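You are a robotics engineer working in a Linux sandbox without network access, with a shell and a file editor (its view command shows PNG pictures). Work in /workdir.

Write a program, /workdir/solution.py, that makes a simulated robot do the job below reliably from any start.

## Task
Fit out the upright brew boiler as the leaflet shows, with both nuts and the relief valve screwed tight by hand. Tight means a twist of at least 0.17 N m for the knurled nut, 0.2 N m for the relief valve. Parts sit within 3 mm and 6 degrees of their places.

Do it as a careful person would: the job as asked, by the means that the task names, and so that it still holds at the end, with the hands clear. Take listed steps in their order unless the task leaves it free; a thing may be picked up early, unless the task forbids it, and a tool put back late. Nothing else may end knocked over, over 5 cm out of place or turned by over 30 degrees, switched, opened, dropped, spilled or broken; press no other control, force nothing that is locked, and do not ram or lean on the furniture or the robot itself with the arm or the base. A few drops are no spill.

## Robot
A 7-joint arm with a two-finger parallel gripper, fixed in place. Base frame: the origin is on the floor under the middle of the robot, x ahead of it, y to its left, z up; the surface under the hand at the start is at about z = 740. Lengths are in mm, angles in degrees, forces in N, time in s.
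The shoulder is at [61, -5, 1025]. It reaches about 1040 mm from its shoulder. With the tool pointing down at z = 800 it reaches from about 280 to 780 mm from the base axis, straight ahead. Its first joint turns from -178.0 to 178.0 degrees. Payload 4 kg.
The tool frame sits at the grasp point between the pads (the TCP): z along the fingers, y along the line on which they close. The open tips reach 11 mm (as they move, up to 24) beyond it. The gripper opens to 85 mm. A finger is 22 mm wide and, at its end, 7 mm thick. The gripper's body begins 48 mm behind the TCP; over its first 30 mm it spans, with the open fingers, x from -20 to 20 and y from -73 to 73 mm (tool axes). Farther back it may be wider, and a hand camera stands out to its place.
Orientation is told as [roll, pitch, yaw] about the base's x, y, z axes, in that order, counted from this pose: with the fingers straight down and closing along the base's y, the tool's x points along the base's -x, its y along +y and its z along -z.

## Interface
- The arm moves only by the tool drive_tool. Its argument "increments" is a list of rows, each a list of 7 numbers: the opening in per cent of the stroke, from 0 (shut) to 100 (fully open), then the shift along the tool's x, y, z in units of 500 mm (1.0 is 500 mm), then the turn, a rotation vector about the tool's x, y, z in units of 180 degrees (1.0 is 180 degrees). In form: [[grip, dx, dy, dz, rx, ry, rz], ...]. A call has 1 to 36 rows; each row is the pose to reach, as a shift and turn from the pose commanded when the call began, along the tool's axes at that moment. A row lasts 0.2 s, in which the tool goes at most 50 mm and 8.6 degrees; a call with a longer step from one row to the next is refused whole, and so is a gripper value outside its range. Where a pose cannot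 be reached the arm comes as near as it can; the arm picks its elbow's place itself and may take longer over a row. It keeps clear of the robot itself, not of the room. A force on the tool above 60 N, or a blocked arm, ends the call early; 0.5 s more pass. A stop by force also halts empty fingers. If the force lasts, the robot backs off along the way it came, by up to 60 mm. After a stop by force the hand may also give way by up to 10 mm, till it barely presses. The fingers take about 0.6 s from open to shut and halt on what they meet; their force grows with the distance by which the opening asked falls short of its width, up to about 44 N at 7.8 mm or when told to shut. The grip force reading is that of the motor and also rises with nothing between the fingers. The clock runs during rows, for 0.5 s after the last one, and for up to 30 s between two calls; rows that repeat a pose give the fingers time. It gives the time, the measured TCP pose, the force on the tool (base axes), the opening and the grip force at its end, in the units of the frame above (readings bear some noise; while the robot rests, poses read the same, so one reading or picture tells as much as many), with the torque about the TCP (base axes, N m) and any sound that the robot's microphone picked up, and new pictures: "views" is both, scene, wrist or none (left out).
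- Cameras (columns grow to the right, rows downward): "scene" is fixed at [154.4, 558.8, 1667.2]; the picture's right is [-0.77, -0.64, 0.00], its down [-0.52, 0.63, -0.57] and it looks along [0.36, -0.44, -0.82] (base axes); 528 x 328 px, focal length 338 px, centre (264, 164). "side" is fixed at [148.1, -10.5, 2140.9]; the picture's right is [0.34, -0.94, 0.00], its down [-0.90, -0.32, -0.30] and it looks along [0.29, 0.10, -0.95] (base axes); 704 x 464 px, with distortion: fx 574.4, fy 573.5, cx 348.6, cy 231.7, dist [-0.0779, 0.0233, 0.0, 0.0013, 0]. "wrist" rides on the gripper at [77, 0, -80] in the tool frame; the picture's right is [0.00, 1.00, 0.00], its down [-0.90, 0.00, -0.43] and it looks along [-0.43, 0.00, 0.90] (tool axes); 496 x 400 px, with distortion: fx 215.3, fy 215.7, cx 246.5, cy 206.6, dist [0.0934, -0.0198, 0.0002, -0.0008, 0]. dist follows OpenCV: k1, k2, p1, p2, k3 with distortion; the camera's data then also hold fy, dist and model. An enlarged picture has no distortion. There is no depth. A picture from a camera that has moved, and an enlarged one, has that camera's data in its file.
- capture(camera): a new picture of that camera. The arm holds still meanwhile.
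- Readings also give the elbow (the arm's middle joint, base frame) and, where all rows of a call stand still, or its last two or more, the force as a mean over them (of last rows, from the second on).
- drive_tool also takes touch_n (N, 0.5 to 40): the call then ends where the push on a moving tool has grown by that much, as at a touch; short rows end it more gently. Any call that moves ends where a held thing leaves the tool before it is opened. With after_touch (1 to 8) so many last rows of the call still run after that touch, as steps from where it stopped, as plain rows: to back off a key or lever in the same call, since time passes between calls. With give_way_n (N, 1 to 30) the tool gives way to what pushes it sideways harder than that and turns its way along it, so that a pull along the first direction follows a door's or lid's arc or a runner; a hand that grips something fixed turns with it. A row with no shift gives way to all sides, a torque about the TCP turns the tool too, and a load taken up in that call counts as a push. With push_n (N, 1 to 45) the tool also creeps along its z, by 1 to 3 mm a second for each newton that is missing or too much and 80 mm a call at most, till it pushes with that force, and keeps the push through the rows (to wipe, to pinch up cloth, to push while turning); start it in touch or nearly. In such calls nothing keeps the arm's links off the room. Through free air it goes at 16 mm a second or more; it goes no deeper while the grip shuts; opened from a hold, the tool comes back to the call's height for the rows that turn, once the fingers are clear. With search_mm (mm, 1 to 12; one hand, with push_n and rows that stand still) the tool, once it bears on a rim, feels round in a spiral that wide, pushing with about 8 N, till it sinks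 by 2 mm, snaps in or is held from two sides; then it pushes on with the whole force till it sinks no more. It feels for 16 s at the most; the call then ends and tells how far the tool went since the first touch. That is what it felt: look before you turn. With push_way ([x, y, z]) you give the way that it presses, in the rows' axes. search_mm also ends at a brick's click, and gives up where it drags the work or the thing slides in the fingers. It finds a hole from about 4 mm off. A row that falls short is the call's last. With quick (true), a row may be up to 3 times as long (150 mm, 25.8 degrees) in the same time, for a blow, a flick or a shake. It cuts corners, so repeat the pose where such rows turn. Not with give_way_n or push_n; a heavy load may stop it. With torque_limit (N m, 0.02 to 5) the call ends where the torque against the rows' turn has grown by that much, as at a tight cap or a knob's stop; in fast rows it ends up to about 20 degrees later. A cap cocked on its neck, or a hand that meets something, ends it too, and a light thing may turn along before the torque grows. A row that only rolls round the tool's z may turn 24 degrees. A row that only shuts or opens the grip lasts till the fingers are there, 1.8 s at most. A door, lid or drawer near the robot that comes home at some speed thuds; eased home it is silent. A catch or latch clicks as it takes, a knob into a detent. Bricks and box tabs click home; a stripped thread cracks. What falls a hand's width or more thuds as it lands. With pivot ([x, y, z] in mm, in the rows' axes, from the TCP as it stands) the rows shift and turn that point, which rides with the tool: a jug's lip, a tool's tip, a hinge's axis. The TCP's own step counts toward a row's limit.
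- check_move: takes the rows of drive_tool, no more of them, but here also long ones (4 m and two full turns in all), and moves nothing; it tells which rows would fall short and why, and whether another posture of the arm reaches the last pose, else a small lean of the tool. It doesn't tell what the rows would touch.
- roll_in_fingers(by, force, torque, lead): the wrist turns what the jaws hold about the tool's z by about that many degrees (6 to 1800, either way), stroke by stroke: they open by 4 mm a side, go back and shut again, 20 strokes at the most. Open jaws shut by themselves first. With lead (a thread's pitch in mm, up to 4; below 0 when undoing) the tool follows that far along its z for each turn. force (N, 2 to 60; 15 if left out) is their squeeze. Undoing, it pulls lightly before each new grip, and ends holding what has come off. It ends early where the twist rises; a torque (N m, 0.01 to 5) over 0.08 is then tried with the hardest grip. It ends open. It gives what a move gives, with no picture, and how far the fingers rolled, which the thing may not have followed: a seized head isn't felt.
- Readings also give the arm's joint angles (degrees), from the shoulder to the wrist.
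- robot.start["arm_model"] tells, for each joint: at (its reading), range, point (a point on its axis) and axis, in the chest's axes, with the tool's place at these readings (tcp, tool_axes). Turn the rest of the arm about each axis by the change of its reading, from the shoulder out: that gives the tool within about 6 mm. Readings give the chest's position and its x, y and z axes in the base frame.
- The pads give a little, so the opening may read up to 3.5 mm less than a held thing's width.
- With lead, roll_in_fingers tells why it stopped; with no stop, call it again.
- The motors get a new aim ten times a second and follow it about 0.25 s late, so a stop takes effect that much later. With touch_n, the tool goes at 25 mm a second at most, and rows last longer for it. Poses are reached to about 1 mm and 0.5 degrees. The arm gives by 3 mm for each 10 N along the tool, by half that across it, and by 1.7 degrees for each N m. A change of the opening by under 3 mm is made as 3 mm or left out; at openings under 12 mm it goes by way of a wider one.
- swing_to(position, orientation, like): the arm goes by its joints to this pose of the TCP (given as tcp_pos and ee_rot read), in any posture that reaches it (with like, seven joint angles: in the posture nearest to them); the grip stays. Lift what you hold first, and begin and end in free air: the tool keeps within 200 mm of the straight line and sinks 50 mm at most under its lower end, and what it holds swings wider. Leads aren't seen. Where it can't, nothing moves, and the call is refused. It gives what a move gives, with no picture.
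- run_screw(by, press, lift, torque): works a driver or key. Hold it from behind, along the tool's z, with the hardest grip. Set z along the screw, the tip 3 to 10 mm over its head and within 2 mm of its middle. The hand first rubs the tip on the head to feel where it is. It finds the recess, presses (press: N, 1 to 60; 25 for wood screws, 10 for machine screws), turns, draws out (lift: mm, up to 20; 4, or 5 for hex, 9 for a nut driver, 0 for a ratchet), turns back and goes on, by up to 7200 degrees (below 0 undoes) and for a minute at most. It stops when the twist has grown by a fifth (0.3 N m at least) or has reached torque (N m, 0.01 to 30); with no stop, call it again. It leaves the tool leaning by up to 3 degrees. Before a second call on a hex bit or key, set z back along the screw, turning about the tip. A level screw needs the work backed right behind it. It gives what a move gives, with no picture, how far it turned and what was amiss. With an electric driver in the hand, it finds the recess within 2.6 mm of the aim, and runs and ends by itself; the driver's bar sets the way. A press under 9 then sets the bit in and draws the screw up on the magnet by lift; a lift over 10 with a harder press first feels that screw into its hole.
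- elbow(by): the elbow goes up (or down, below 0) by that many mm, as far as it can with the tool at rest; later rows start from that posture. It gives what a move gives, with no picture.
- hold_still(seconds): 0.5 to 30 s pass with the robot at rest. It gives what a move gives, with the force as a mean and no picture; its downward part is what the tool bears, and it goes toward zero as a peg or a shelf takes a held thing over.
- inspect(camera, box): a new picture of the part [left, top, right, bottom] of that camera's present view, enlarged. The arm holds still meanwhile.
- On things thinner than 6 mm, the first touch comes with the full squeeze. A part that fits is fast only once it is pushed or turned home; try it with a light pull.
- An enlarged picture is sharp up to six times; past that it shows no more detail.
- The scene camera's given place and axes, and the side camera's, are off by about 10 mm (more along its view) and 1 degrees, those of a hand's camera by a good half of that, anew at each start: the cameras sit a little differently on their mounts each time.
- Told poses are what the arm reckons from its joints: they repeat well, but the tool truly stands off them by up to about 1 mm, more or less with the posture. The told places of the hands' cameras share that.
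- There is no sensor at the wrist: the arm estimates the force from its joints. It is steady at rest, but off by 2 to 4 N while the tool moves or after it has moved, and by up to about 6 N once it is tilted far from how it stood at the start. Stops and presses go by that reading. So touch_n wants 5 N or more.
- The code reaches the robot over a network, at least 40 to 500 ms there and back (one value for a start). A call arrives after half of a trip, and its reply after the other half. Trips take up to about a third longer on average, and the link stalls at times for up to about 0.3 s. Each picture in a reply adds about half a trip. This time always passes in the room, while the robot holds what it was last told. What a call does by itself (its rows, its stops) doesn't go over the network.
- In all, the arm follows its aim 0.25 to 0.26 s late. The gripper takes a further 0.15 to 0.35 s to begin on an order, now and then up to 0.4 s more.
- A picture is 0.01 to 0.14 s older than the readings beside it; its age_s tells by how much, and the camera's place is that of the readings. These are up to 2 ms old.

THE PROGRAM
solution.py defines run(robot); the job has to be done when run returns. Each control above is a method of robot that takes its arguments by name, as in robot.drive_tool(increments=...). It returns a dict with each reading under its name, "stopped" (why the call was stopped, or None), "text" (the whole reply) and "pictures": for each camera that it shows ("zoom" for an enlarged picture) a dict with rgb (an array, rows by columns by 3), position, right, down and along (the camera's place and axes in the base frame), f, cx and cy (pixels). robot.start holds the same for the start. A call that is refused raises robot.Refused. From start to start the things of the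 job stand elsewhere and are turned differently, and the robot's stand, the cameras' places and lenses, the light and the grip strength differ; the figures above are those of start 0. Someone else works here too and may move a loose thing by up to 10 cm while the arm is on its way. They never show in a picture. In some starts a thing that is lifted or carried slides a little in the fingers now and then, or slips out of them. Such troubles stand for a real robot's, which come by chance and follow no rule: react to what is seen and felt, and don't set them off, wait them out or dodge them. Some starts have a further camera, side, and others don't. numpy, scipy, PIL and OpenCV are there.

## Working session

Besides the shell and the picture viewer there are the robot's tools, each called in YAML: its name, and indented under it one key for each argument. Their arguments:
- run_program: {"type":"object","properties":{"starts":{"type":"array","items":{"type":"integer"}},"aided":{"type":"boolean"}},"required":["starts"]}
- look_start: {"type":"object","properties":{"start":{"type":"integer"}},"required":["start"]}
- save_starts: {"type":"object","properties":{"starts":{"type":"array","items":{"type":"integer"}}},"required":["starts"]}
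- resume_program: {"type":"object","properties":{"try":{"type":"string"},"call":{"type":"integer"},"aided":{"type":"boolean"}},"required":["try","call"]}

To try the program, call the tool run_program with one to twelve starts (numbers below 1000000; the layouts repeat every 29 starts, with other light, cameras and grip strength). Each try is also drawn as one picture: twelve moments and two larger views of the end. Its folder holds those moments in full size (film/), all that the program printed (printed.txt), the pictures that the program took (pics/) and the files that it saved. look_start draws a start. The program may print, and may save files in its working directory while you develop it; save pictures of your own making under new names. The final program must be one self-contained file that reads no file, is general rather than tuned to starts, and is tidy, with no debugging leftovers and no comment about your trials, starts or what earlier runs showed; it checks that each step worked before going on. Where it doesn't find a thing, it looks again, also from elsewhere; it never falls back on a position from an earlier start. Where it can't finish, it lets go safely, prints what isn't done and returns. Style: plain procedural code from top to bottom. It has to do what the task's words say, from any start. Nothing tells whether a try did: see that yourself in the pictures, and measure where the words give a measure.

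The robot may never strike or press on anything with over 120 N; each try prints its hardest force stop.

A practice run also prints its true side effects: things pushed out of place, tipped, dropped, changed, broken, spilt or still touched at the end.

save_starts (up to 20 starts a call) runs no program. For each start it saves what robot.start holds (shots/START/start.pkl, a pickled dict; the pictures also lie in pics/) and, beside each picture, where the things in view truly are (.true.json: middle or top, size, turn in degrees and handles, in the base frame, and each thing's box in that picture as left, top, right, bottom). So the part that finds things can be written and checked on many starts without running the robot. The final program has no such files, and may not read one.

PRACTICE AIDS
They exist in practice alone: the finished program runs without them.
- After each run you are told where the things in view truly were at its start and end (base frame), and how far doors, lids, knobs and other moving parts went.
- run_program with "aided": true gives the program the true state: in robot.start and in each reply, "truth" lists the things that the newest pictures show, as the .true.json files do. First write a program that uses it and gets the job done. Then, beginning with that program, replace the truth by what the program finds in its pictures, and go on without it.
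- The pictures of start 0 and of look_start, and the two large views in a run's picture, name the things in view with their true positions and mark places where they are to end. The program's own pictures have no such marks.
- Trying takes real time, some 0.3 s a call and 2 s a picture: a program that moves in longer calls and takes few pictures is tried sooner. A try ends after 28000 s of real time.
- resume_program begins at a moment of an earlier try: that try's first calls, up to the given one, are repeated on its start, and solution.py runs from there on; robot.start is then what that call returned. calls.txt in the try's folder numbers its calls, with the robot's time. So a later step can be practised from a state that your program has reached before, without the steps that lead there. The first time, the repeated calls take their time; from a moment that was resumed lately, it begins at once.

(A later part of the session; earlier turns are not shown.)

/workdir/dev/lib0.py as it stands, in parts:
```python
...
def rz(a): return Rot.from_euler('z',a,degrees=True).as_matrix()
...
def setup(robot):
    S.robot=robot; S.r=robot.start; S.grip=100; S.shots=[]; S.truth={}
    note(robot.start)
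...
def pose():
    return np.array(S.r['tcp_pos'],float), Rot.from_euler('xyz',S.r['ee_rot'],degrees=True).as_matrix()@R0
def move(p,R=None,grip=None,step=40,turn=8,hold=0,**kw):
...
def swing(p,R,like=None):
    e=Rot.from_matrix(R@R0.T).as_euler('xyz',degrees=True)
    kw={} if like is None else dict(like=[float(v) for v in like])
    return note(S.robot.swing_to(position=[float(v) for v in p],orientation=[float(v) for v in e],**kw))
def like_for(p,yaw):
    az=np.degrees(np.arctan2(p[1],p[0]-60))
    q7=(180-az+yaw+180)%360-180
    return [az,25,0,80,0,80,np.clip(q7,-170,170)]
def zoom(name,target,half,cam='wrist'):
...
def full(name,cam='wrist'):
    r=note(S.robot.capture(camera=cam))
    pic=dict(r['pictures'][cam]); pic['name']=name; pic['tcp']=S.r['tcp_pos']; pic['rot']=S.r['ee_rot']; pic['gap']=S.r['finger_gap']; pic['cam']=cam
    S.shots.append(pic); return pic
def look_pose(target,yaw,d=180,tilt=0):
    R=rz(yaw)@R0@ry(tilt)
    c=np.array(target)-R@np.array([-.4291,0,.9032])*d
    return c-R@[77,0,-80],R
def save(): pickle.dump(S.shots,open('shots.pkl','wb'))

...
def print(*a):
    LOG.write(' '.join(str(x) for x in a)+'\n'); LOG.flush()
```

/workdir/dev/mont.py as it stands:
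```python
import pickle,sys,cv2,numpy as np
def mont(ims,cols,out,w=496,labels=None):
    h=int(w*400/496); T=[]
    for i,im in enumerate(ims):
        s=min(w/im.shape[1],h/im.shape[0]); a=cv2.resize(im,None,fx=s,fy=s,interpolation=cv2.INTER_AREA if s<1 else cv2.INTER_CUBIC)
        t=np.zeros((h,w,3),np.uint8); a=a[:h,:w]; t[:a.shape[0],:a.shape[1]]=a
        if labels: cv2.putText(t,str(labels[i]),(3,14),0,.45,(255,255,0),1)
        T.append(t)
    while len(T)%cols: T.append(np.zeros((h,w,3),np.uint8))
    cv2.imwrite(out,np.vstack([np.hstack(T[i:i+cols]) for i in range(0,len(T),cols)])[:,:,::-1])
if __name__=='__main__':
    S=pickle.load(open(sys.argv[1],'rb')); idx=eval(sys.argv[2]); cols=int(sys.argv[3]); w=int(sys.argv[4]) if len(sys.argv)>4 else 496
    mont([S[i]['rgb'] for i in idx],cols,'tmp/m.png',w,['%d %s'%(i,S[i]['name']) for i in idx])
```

View /workdir/tmp/m1.png

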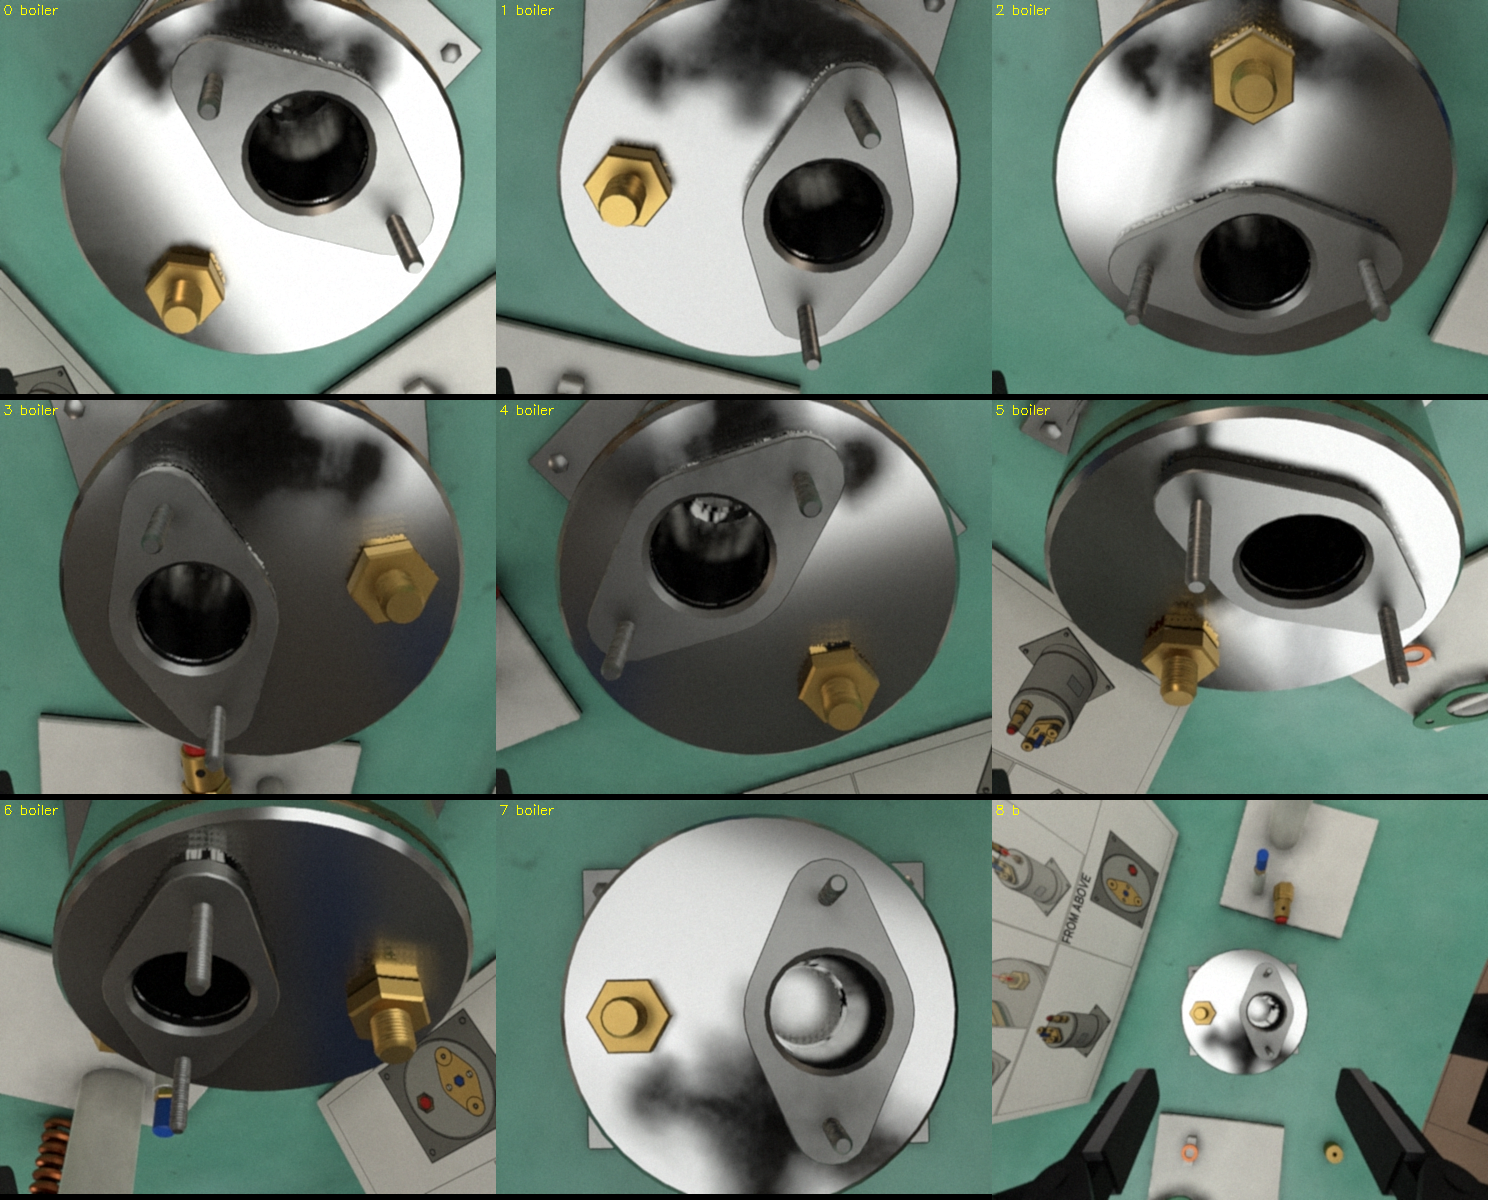

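View /workdir/tmp/m.png

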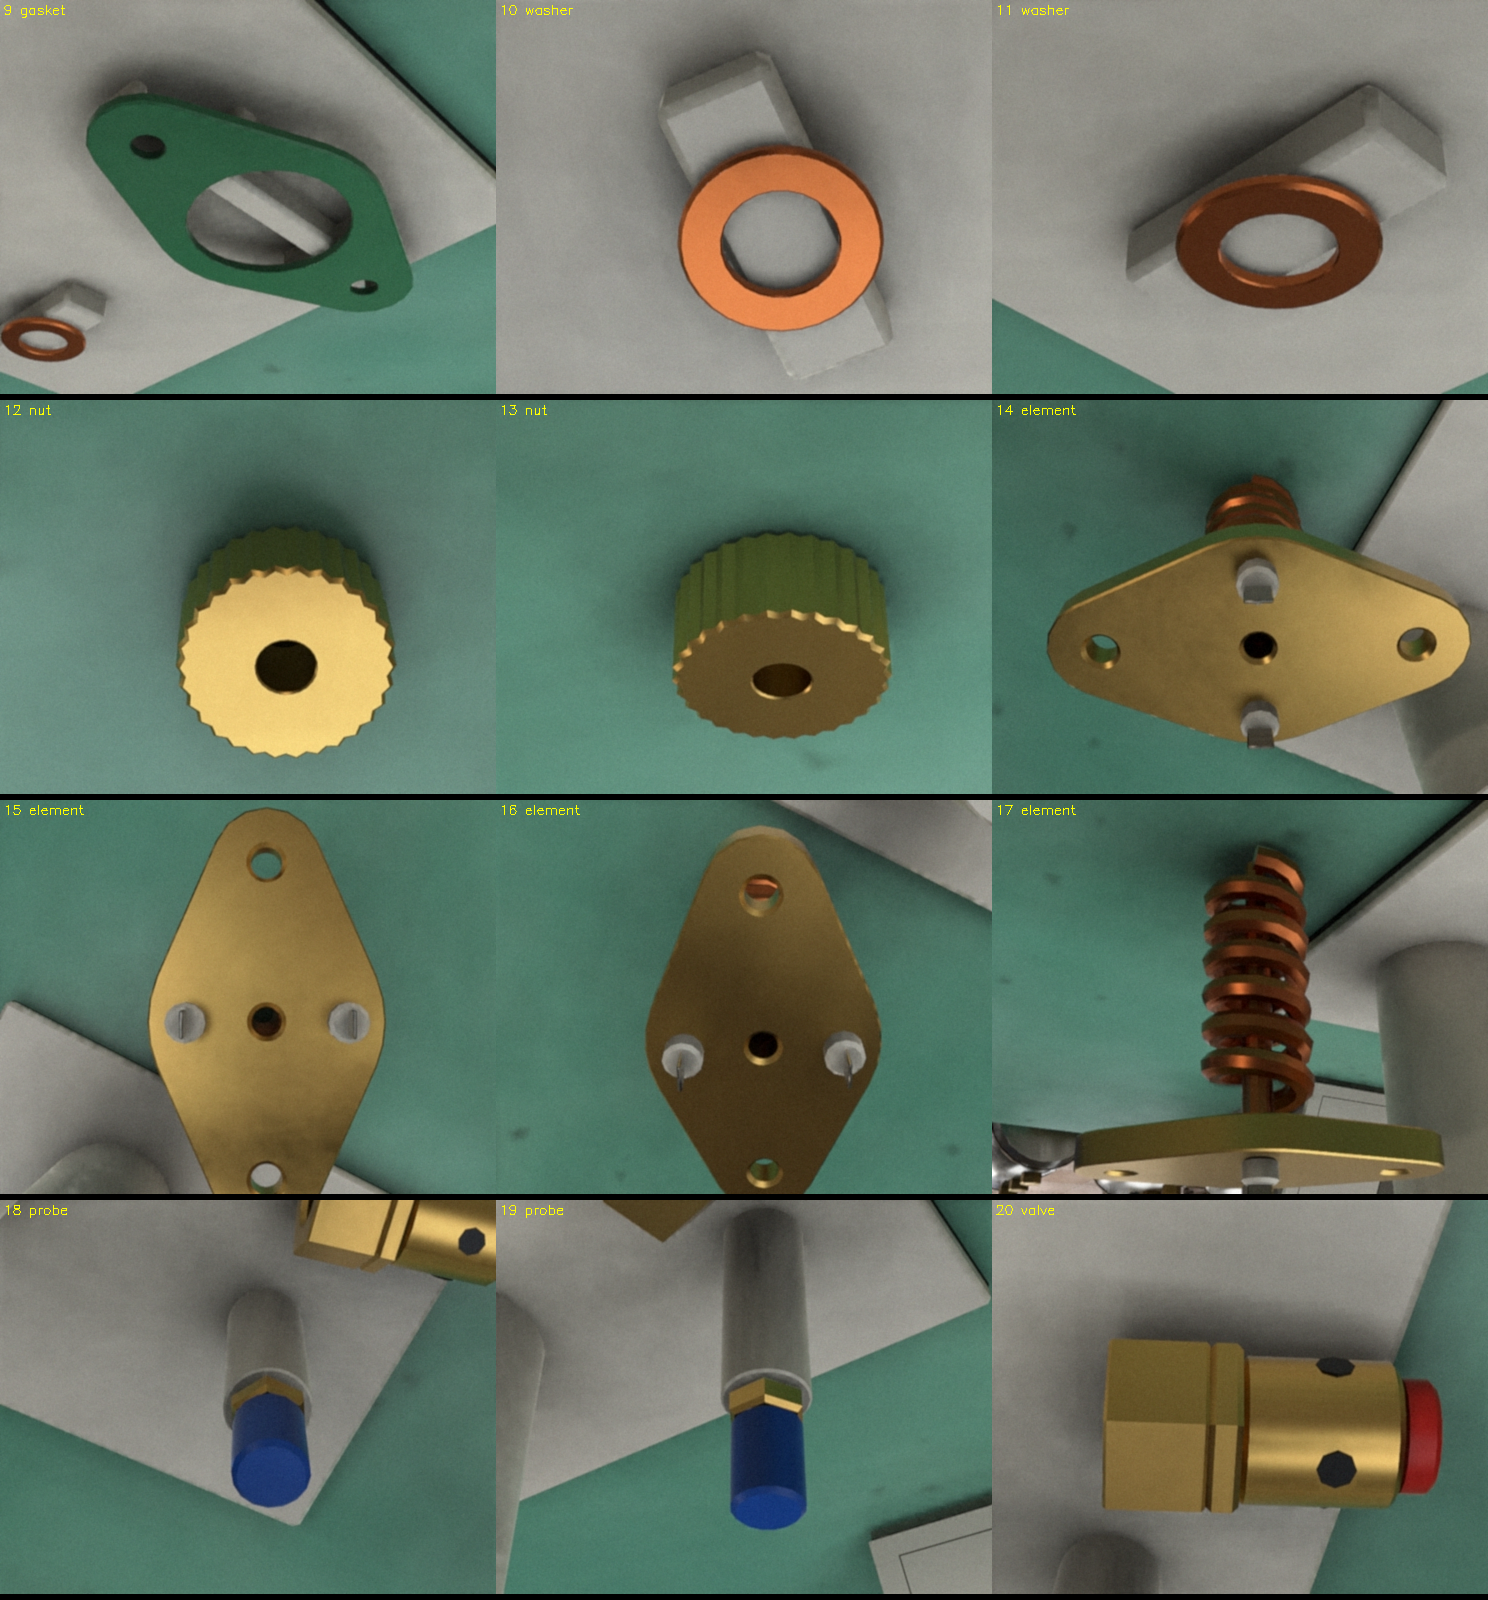

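```bash
cd /workdir; python3 dev/mont.py runs/004_start0/shots.pkl "[22,23,24,25,26,27,28,29,30,31,32,33]" 3 440; python3 - <<'EOF'
import pickle,numpy as np
from scipy.spatial.transform import Rotation as Rot
S=pickle.load(open('/workdir/runs/004_start0/shots.pkl','rb'))
R0=np.diag([-1.,1,-1])
for i in [0,1,2,3,5,7,8,9,12,22,23,26,29,32]:
    s=S[i]; R=Rot.from_euler('xyz',s['rot'],degrees=True).as_matrix()@R0
    A=np.array([s['right'],s['down'],s['along']]).T
    print(i,np.round(R.T@(s['position']-s['tcp']),2),np.round((R.T@A).T.ravel(),4),s['f'],s['cx'],s['cy'],s['rgb'].shape,np.round(s.get('box',0),1),s['gap'])
EOF
```

```text
0 [ 77.06   0.12 -80.03] [ 1.000e-04  1.000e+00  3.000e-04 -9.031e-01  2.000e-04 -4.293e-01
 -4.294e-01 -3.000e-04  9.032e-01] 616.5 245.8 196.2 (394, 496, 3) [160.9 137.3 333.5 276.5] 85.1
1 [ 76.78   0.14 -79.9 ] [-5.000e-04  1.000e+00 -9.000e-04 -9.029e-01 -9.000e-04 -4.299e-01
 -4.299e-01  6.000e-04  9.030e-01] 616.9 247.7 195.2 (394, 496, 3) [160.2 137.7 332.8 276.8] 85.1
2 [ 76.8   -0.13 -79.83] [ 1.000e-04  1.000e+00 -4.000e-04 -9.024e-01 -1.000e-04 -4.310e-01
 -4.310e-01  4.000e-04  9.024e-01] 617.6 245.8 198.1 (394, 496, 3) [161.  136.7 333.4 275.7] 85.1
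3 [ 7.696e+01  7.000e-02 -7.967e+01] [-1.3000e-03  1.0001e+00  7.0000e-04 -9.0250e-01 -9.0000e-04 -4.3090e-01
 -4.3090e-01 -1.2000e-03  9.0240e-01] 618.3 244.4 197.9 (394, 496, 3) [161.6 136.9 333.8 275.7] 85.1
5 [ 77.15  -0.16 -79.89] [ 5.000e-04  1.000e+00  5.000e-04 -9.031e-01  6.000e-04 -4.295e-01
 -4.296e-01 -2.000e-04  9.031e-01] 620.1 250.0 196.0 (394, 496, 3) [159.9 137.8 331.5 276.2] 85.1
7 [ 7.710e+01  1.000e-02 -7.984e+01] [-2.000e-04  1.000e+00 -1.300e-03 -9.033e-01 -6.000e-04 -4.291e-01
 -4.291e-01  1.200e-03  9.033e-01] 678.3 245.2 196.1 (394, 496, 3) [169.  143.8 325.6 270.1] 85.1
8 [ 7.714e+01  1.000e-02 -7.993e+01] [-2.000e-04  1.000e+00 -1.200e-03 -9.033e-01 -6.000e-04 -4.291e-01
 -4.291e-01  1.000e-03  9.033e-01] 215.3 246.5 206.6 (400, 496, 3) 0 85.1
9 [ 7.724e+01 -4.000e-02 -8.004e+01] [-1.000e-04  1.000e+00  1.400e-03 -9.027e-01  5.000e-04 -4.302e-01
 -4.302e-01 -1.400e-03  9.027e-01] 739.2 246.7 197.2 (394, 496, 3) [175.1 148.7 318.5 264.5] 85.1
12 [ 76.95   0.25 -79.83] [-4.000e-04  1.000e+00 -1.000e-04 -9.034e-01 -4.000e-04 -4.289e-01
 -4.290e-01 -1.000e-04  9.034e-01] 1277.7 249.3 190.3 (394, 496, 3) [204.9 174.4 287.6 241.1] 85.1
22 [ 76.84   0.09 -79.77] [-0.000e+00  9.999e-01  2.100e-03 -9.028e-01  8.000e-04 -4.300e-01
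 -4.299e-01 -2.000e-03  9.029e-01] 215.3 246.5 206.6 (400, 496, 3) 0 85.1
23 [ 76.84   0.09 -79.87] [-0.000e+00  9.999e-01  2.100e-03 -9.028e-01  8.000e-04 -4.300e-01
 -4.299e-01 -1.900e-03  9.028e-01] 385.0 247.6 77.1 (394, 496, 3) [103.4 163.2 389.6 394. ] 85.1
26 [ 7.68e+01 -4.00e-02 -8.00e+01] [ 3.0000e-04  1.0001e+00  1.2000e-03 -9.0290e-01  8.0000e-04 -4.3000e-01
 -4.3000e-01 -8.0000e-04  9.0280e-01] 385.0 247.6 77.1 (394, 496, 3) [103.4 163.2 389.6 394. ] 51.3
29 [ 7.68e+01 -4.00e-02 -8.00e+01] [ 3.000e-04  1.000e+00  1.200e-03 -9.029e-01  8.000e-04 -4.300e-01
 -4.300e-01 -8.000e-04  9.029e-01] 385.0 247.6 77.1 (394, 496, 3) [103.4 163.2 389.6 394. ] 25.3
32 [ 7.68e+01 -4.00e-02 -8.00e+01] [ 3.000e-04  1.000e+00  1.200e-03 -9.029e-01  8.000e-04 -4.300e-01
 -4.299e-01 -1.000e-03  9.029e-01] 385.0 247.6 77.1 (394, 496, 3) [103.4 163.2 389.6 394. ] 0.0
```

View /workdir/tmp/m.png

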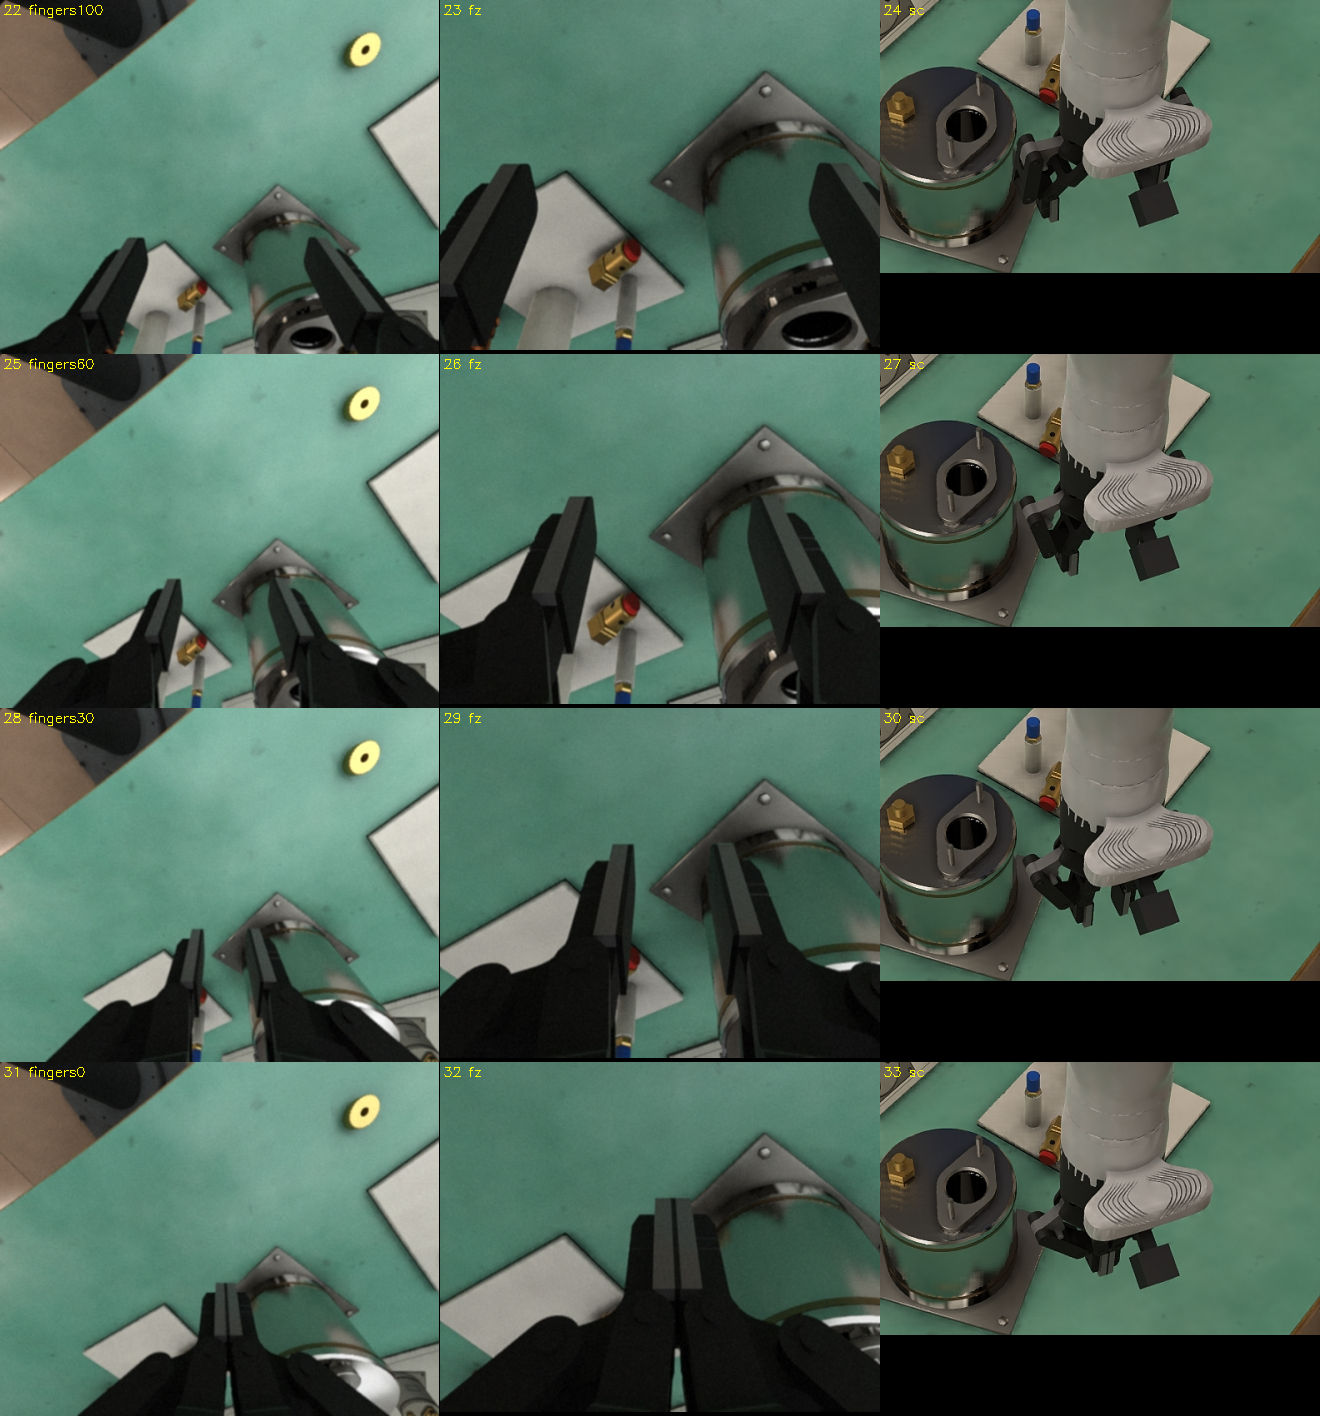

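```bash
cd /workdir; cat > dev/fit0.py <<'EOF'
import numpy as np, cv2, pickle
from scipy.spatial.transform import Rotation as Rot
from scipy.spatial import ConvexHull
R0=np.diag([-1.,1,-1])
def frame(t=(0,0,0),w=(0,0,0)):
    T=np.eye(4); T[:3,:3]=Rot.from_rotvec(w,degrees=True).as_matrix(); T[:3,3]=t; return T
def apply(T,P): return P@T[:3,:3].T+T[:3,3]
inv=np.linalg.inv
def circle(r,x=0,y=0,n=32,phase=0):
    a=np.radians(phase)+np.arange(n)*2*np.pi/n
    return np.c_[x+r*np.cos(a),y+r*np.sin(a)]
def oval(R,r,d,x=0):
    a0=np.arcsin((R-r)/d)
    P=[]
    for c,rad,lo,hi,n in ((0,R,-a0,a0,5),(d,r,a0,np.pi-a0,9),(0,R,np.pi-a0,np.pi+a0,5),(-d,r,np.pi+a0,2*np.pi-a0,9)):
        a=np.linspace(lo,hi,n); P.append(np.c_[x+rad*np.cos(a),c+rad*np.sin(a)])
    return np.vstack(P)
def box(x0,x1,y0,y1): return np.array([[x0,y0],[x1,y0],[x1,y1],[x0,y1]],float)
# solid: (outline,z0,z1,flags) flags: t top rim, b bottom rim, s silhouette, c creases, o occludes, h hole
def segs(model,eye):
    A=[];B=[];key=[]
    for k,(o,z0,z1,fl) in enumerate(model):
        n=np.roll(o,-1,0); d=n-o; nor=np.c_[d[:,1],-d[:,0]]
        front=((eye[:2]-o)*nor).sum(1)>0
        if 'h' in fl: front=np.zeros(len(o),bool)
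        for c,z,see in (('t',z1,eye[2]>z1),('b',z0,eye[2]<z0)):
            if c in fl:
                for i in np.nonzero(front|see)[0]: key.append((k,c,i))
        pv=np.roll(front,1)
        if 's' in fl:
            for i in np.nonzero((front|pv) if 'c' in fl else (front!=pv))[0]: key.append((k,'s',i))
    return key
def ends(model,key):
    A=np.zeros((len(key),3));B=A.copy()
    for j,(k,c,i) in enumerate(key):
        o,z0,z1,fl=model[k]
        if c=='s': A[j]=[*o[i],z0];B[j]=[*o[i],z1]
        else:
            z=z1 if c=='t' else z0; A[j]=[*o[i],z];B[j]=[*o[(i+1)%len(o)],z]
    return A,B
def hidden(P,eye,model):
    hid=np.zeros(len(P),bool); D=eye-P
    for o,z0,z1,fl in model:
        if 'o' not in fl: continue
        d=np.roll(o,-1,0)-o; N=np.c_[d[:,1],-d[:,0],np.zeros(len(o))]; N/=np.linalg.norm(N,axis=1)[:,None]
        c=np.r_[(N[:,:2]*o).sum(1),z1,-z0]-0.15; N=np.vstack([N,[0,0,1],[0,0,-1]])
        num=c-P@N.T; den=D@N.T; t=num/np.where(np.abs(den)<1e-9,1e-9,den)
        lo=np.where(den<0,t,0).max(1); hi=np.where(den>=0,t,1).min(1)
        hid|=lo<hi
    return hid
def cam_of(s):
    T=np.eye(4); A=np.array([s['right'],s['down'],s['along']]).T; T[:3,:3]=Rot.from_matrix(A).as_matrix(); T[:3,3]=s['position']; return T
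def proj(s,Q): return Q[...,:2]/Q[...,2:]*s['f']+[s['cx']-.5,s['cy']-.5]
def prep(s):
    if 'img' not in s:
        s['img']=cv2.GaussianBlur(np.log(s['rgb'].astype(np.float32)+25),(0,0),0.8)
def search(s,uv,n,reach):
    prep(s); k=np.arange(-2*reach-2,2*reach+3)*.5; t=np.c_[-n[:,1],n[:,0]]
    prof=0
    for a in (-1.5,0,1.5):
        q=(uv[:,None]+k[None,:,None]*n[:,None]+a*t[:,None]).astype(np.float32)
        prof=prof+cv2.remap(s['img'],q[...,0],q[...,1],cv2.INTER_LINEAR,borderMode=cv2.BORDER_REPLICATE)/3
    g=np.linalg.norm(prof[:,2:]-prof[:,:-2],axis=2); k=k[1:-1]
    peak=(g[:,1:-1]>=g[:,2:])&(g[:,1:-1]>g[:,:-2])
    sc=peak*(g[:,1:-1]**2/(g[:,1:-1]**2+.08**2))*np.exp(-.5*(k[1:-1]/(reach*.6))**2)
    j=sc.argmax(1)+1; i=np.arange(len(uv)); a,b,c=g[i,j-1],g[i,j],g[i,j+1]
    off=k[j]+.5*np.clip(.5*(a-c)/np.minimum(a-2*b+c,-1e-9),-.5,.5)
    return off,np.where(sc.max(1)>0,b**2/(b**2+.06**2),0)
def samples(model,eye,step):
    key=segs(model,eye); A,B=ends(model,key); n=np.maximum(1,np.round(np.linalg.norm(B-A,axis=1)/step)).astype(int)
    j=np.repeat(np.arange(len(key)),n); f=np.concatenate([(np.arange(m)+.5)/m for m in n])
    P=A[j]+f[:,None]*(B-A)[j]; ok=~hidden(P,eye,model)
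    return key,j[ok],f[ok]
def fit(build,x0,shots,reaches=(20,14,10,7,5,4,3,3,2,2,2),prior=None,step=2.,verbose=True):
    """build(x,i) -> model, T(part->camera)"""
    x=np.array(x0,float)
    for reach in reaches:
        J=[];r=[];W=[]
        for i,s in enumerate(shots):
            model,T=build(x,i); eye=inv(T)[:3,3]; key,j,f=samples(model,eye,step)
            def pts(x):
                model,T=build(x,i); A,B=ends(model,key); P=A[j]+f[:,None]*(B-A)[j]
                return proj(s,apply(T,P)),proj(s,apply(T,P+.01*(B-A)[j]))
            uv,u2=pts(x); t=u2-uv; t/=np.linalg.norm(t,axis=1)[:,None]+1e-12; n=np.c_[t[:,1],-t[:,0]]
            H,Wd=s['rgb'].shape[:2]; ok=(uv[:,0]>4)&(uv[:,0]<Wd-4)&(uv[:,1]>4)&(uv[:,1]<H-4)
            off,w=search(s,uv,n,reach); w=w*ok
            J.append(np.array([((pts(x+e*1e-3)[0]-uv)*n).sum(1)*1e3 for e in np.eye(len(x))]).T); r.append(off); W.append(w)
        J=np.vstack(J);r=np.concatenate(r);W=np.concatenate(W); dx=np.zeros(len(x))
        pr=np.full(len(x),1e-2) if prior is None else 1/np.array(prior,float)**2
        for it in range(8):
            e=r-J@dx; w=W/(1+(e/(reach*.3))**2)**2
            dx=np.linalg.solve((J*w[:,None]).T@J+np.diag(pr),(J*w[:,None]).T@r-pr*(x-x0))
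        x+=dx
    e=r-J@dx
    if verbose: print('inliers %.2f'%((W*(abs(e)<1)).sum()/(W>0).sum()),'med %.2f'%np.median(abs(e[W>.5])))
    return x
def draw(s,model,T,scale=1,col=(255,0,255)):
    im=cv2.resize(s['rgb'],None,fx=scale,fy=scale,interpolation=cv2.INTER_CUBIC) if s['rgb'].ndim==3 else s
    eye=inv(T)[:3,3]; key,j,f=samples(model,eye,1.0); A,B=ends(model,key); P=A[j]+f[:,None]*(B-A)[j]
    for u in (proj(s,apply(T,P))+.5)*scale-.5:
        cv2.circle(im,(int(round(u[0])),int(round(u[1]))),1 if scale>1 else 0,col,-1)
    return im
EOF
cat > dev/f1.py <<'EOF'
import sys; sys.path.insert(0,'dev')
from fit0 import *; from mont import mont
S=pickle.load(open('runs/004_start0/shots.pkl','rb'))[:8]
names='x y z yaw cx cy cz rx ry rz lidr fx fR fr fd fz studd studr portr nx bossr bossz nipr nipz'.split()
x0=[588,162,740,21, 0,0,0,0,0,0, 65.5,-22,27,13,36,127, 36,3,20.5, 43,13.8,128,6,142]
def build(x,i):
    p=dict(zip(names,x)); g=lambda k:p[k]
    m=[(circle(g('lidr'),n=48),10,119,'to'),(oval(g('fR'),g('fr'),g('fd'),g('fx')),119,g('fz'),'to'),(circle(g('portr'),g('fx')),0,g('fz'),'th')]
    m+=[(circle(g('studr'),g('fx'),s*g('studd'),16),g('fz'),153,'tso') for s in (-1,1)]
    m+=[(circle(g('bossr'),g('nx'),0,6),119,g('bossz'),'to'),(circle(g('nipr'),g('nx'),0,24),g('bossz'),g('nipz'),'tso'),(box(-85,85,-70,70),0,4,'to')]
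    return m,inv(cam_of(S[i])@frame(x[4:7],x[7:10]))@frame(x[:3],(0,0,x[3]))
if __name__=='__main__':
    x=fit(build,x0,S,reaches=(30,24,20,14,10,10,7),prior=[10]*4+[10]*3+[2]*3+[.01]*14)
    print(dict(zip(names,np.round(x,2).tolist())))
    x=fit(build,x,S,reaches=(14,10,10,7,5,4,3,3,2,2),prior=[10]*4+[10]*3+[2]*3+[3]*14)
    print(dict(zip(names,np.round(x,2).tolist())))
    mont([draw(S[i],*build(x,i),2) for i in (0,3,5,7)],2,'tmp/m.png',750)
EOF
python3 dev/f1.py
```

```text
inliers 0.52 med 0.82
{'x': 587.4, 'y': 161.65, 'z': 739.35, 'yaw': 20.72, 'cx': -3.21, 'cy': -4.53, 'cz': 7.79, 'rx': 0.18, 'ry': -0.38, 'rz': 0.52, 'lidr': 65.51, 'fx': -21.99, 'fR': 27.01, 'fr': 12.98, 'fd': 35.99, 'fz': 127.02, 'studd': 36.04, 'studr': 2.98, 'portr': 20.5, 'nx': 42.98, 'bossr': 13.79, 'bossz': 128.0, 'nipr': 6.0, 'nipz': 142.0}
inliers 0.69 med 0.40
{'x': 587.59, 'y': 161.76, 'z': 739.05, 'yaw': 20.9, 'cx': -3.3, 'cy': -5.51, 'cz': 7.28, 'rx': -0.07, 'ry': -0.36, 'rz': 0.33, 'lidr': 65.92, 'fx': -22.3, 'fR': 27.41, 'fr': 13.13, 'fd': 35.51, 'fz': 127.26, 'studd': 36.6, 'studr': 2.87, 'portr': 20.55, 'nx': 41.57, 'bossr': 13.67, 'bossz': 128.44, 'nipr': 5.23, 'nipz': 142.56}
```

View /workdir/tmp/m.png

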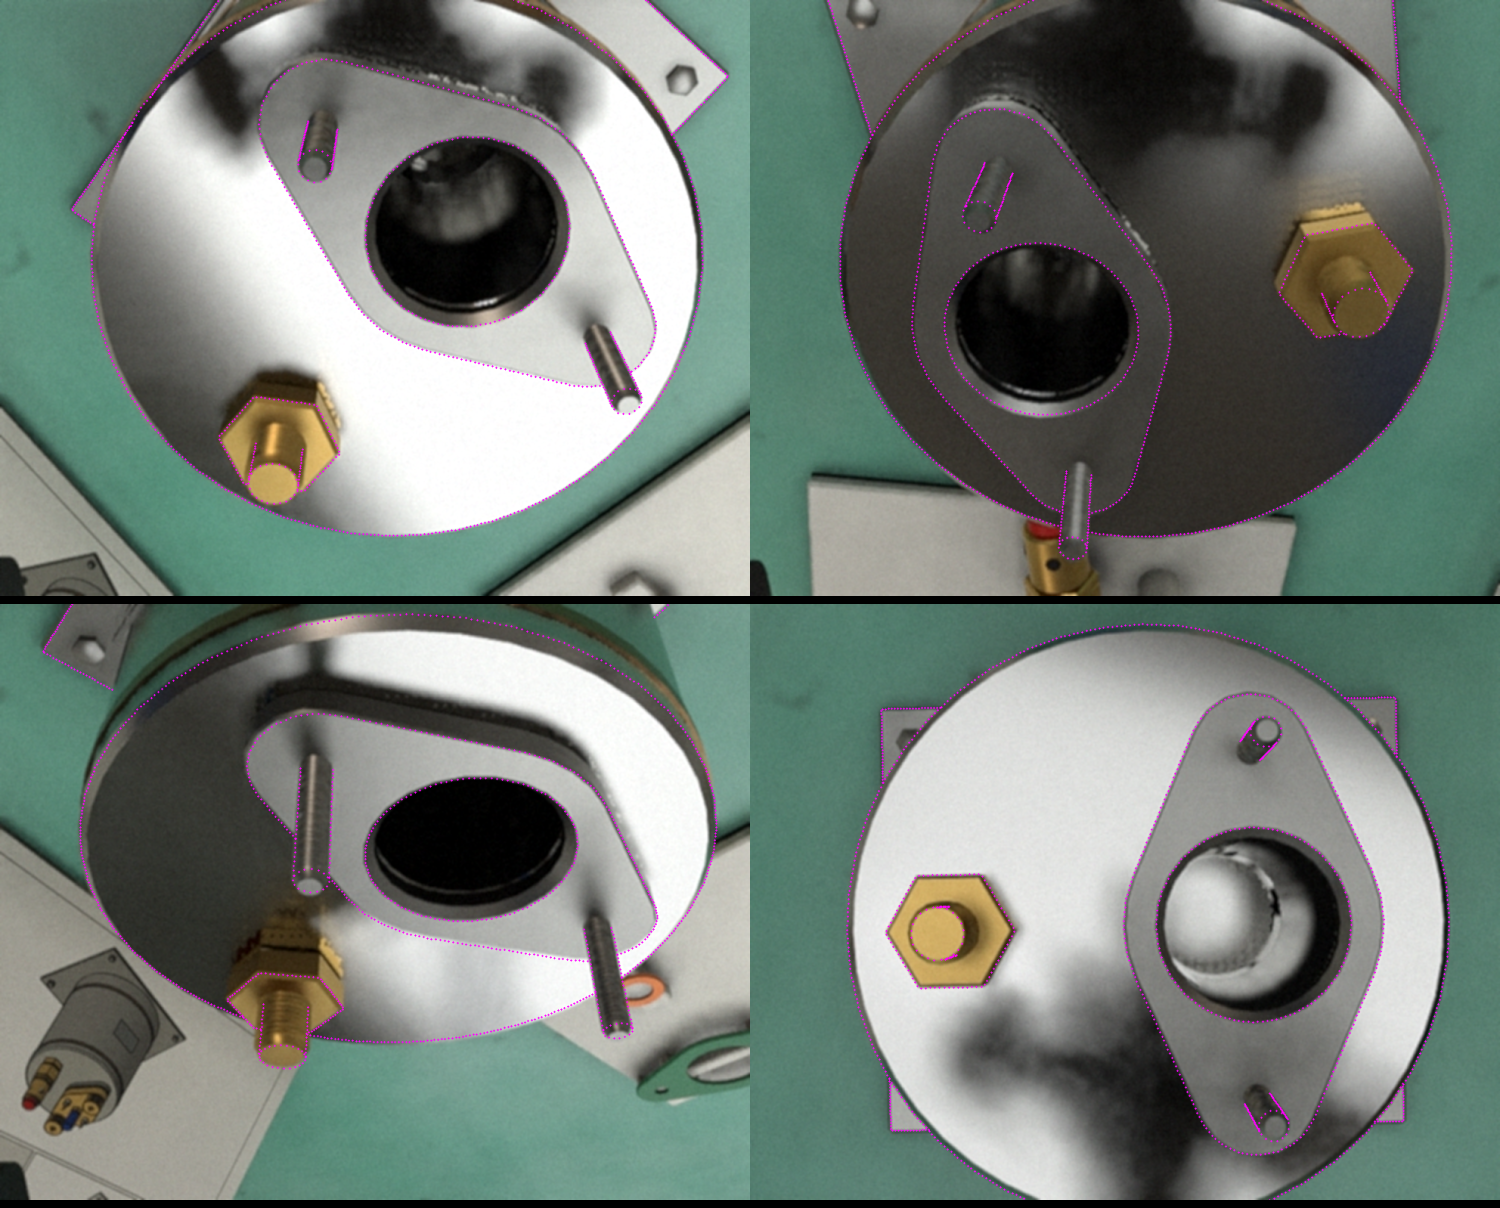

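```bash
cd /workdir; cat > dev/e2.py <<'EOF'
def run(robot):
    setup(robot)
    T=S.truth
    def go(p,R,yaw):
        p0,Ra=pose()
        w=np.linalg.norm(Rot.from_matrix(Ra.T@R).as_rotvec(degrees=True))
        if p0[2]<960: move([p0[0],p0[1],960])
        move([p[0],p[1],max(p[2],960)],R)
        move(p,R,hold=2)
    def visit(name,t,half,views):
        for yaw,d,tilt,*sh in views:
            p,R=look_pose(t,yaw,d,tilt)
            if sh: p=p+sh[0]
            go(p,R,yaw)
            print(name,yaw,np.round(p,1),S.r['tcp_pos'],S.r['ee_rot'],S.r['joint angles'],S.r['t'])
            zoom(name,t,half)
    b=np.array(T['upright brew boiler'][0]['centre']); b[2]=870
    swing([400,-20,950],rz(-40)@R0,like_for([400,-20],-40))
    for g in (100,80,65,45,30,17):
        move(pose()[0],grip=g,hold=4); zoom('pads',pose()[0]+[0,0,-5],max(g*.85/2+20,40))
    move([400,-20,1000],grip=100,hold=3)
    visit('boiler',b,90,[(-40,180,0),(-40,300,0),(-40,240,0,[80,-70,0]),(-40,240,0,[-60,80,0]),(-40,240,0,[-70,-60,0]),(-100,200,0),(-100,220,-25),(-100,260,25),(-170,200,0),(-240,200,0),(-240,220,0,[-70,0,0]),(-300,200,0),(-300,220,-25)])
    visit('gasket',T['flange gasket'][0]['centre'],65,[(-290,180,0),(-200,180,0),(-110,180,0),(-60,190,-25),(-60,200,25)])
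    visit('washer',T['copper washer'][0]['centre'],30,[(-60,160,0),(-130,160,0),(-60,170,-25)])
    visit('board2',[509,267,748],150,[(-60,330,0),(-130,330,0)])
    visit('nut',[445,203,758],30,[(-130,160,0),(-50,160,0),(-50,170,-25)])
    e=np.array(T['coiled heating element'][0]['centre']); 
    visit('element',e+[0,0,30],70,[(-60,190,0),(-130,190,0),(-200,190,0),(-280,190,0)])
    visit('element',e+[0,0,10],75,[(-280,230,-35)])
    visit('probe',np.array(T['thermostat probe'][0]['centre'])+[0,0,15],45,[(-290,190,0),(-200,190,0),(-110,200,0),(-110,200,-25)])
    visit('board1',[540,-250,770],160,[(-60,340,0),(-130,340,0)])
    visit('valve',T['relief valve'][0]['centre'],45,[(-130,210,0),(-60,210,0),(-60,210,-20),(-200,210,0)])
    save()
EOF
cat dev/lib0.py dev/e2.py > solution.py
```

```text
(no output)
```

run_program:
  starts: [7]
  aided: true

```text
start 7: the program ran to its end; ended at 208 s after 161 calls; force stops 0; side effects: none; picture: runs/005_start7/film.png
truly, at the start (base frame, mm): upright brew boiler middle [532.0, 48.0, 816.0], turned 13.0 degrees; flange gasket middle [538.0, 323.0, 757.0], turned -73.0 degrees; coiled heating element middle [642.0, -220.0, 790.0], turned -60.0 degrees; thermostat probe middle [566.0, -215.0, 787.0], turned -98.0 degrees; copper washer middle [560.0, 240.0, 757.0], turned -73.0 degrees; knurled nut middle [445.0, 203.0, 754.0], turned -15.0 degrees; knurled nut middle [593.0, 206.0, 754.0], turned -45.0 degrees; relief valve middle [508.0, -162.0, 758.0], turned -26.0 degrees; kitting board middle [509.0, 267.0, 748.0], turned -73.0 degrees
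truly, at the end (base frame, mm): upright brew boiler middle [532.0, 48.0, 816.0], turned 13.0 degrees; flange gasket middle [538.0, 323.0, 757.0], turned -73.0 degrees; coiled heating element middle [676.0, -321.0, 762.0], turned -8.0 degrees; thermostat probe middle [566.0, -215.0, 787.0], turned -98.0 degrees; copper washer middle [560.0, 240.0, 757.0], turned -73.0 degrees; knurled nut middle [445.0, 203.0, 754.0], turned -15.0 degrees; knurled nut middle [593.0, 206.0, 754.0], turned -45.0 degrees; relief valve middle [508.0, -162.0, 758.0], turned -26.0 degrees; kitting board middle [514.0, -258.0, 790.0], turned -98.0 degrees; leaflet middle [823.0, 103.0, 873.0], turned -82.0 degrees
```

```bash
cd /workdir; d=$(ls -d runs/* | tail -1); echo $d; grep -c . $d/log.txt; grep STOP $d/log.txt; python3 dev/mont.py $d/shots.pkl "[0,3,19,23,27,28,36,41,42,43,44,45]" 4 380
```

```text
runs/005_start7
41
```

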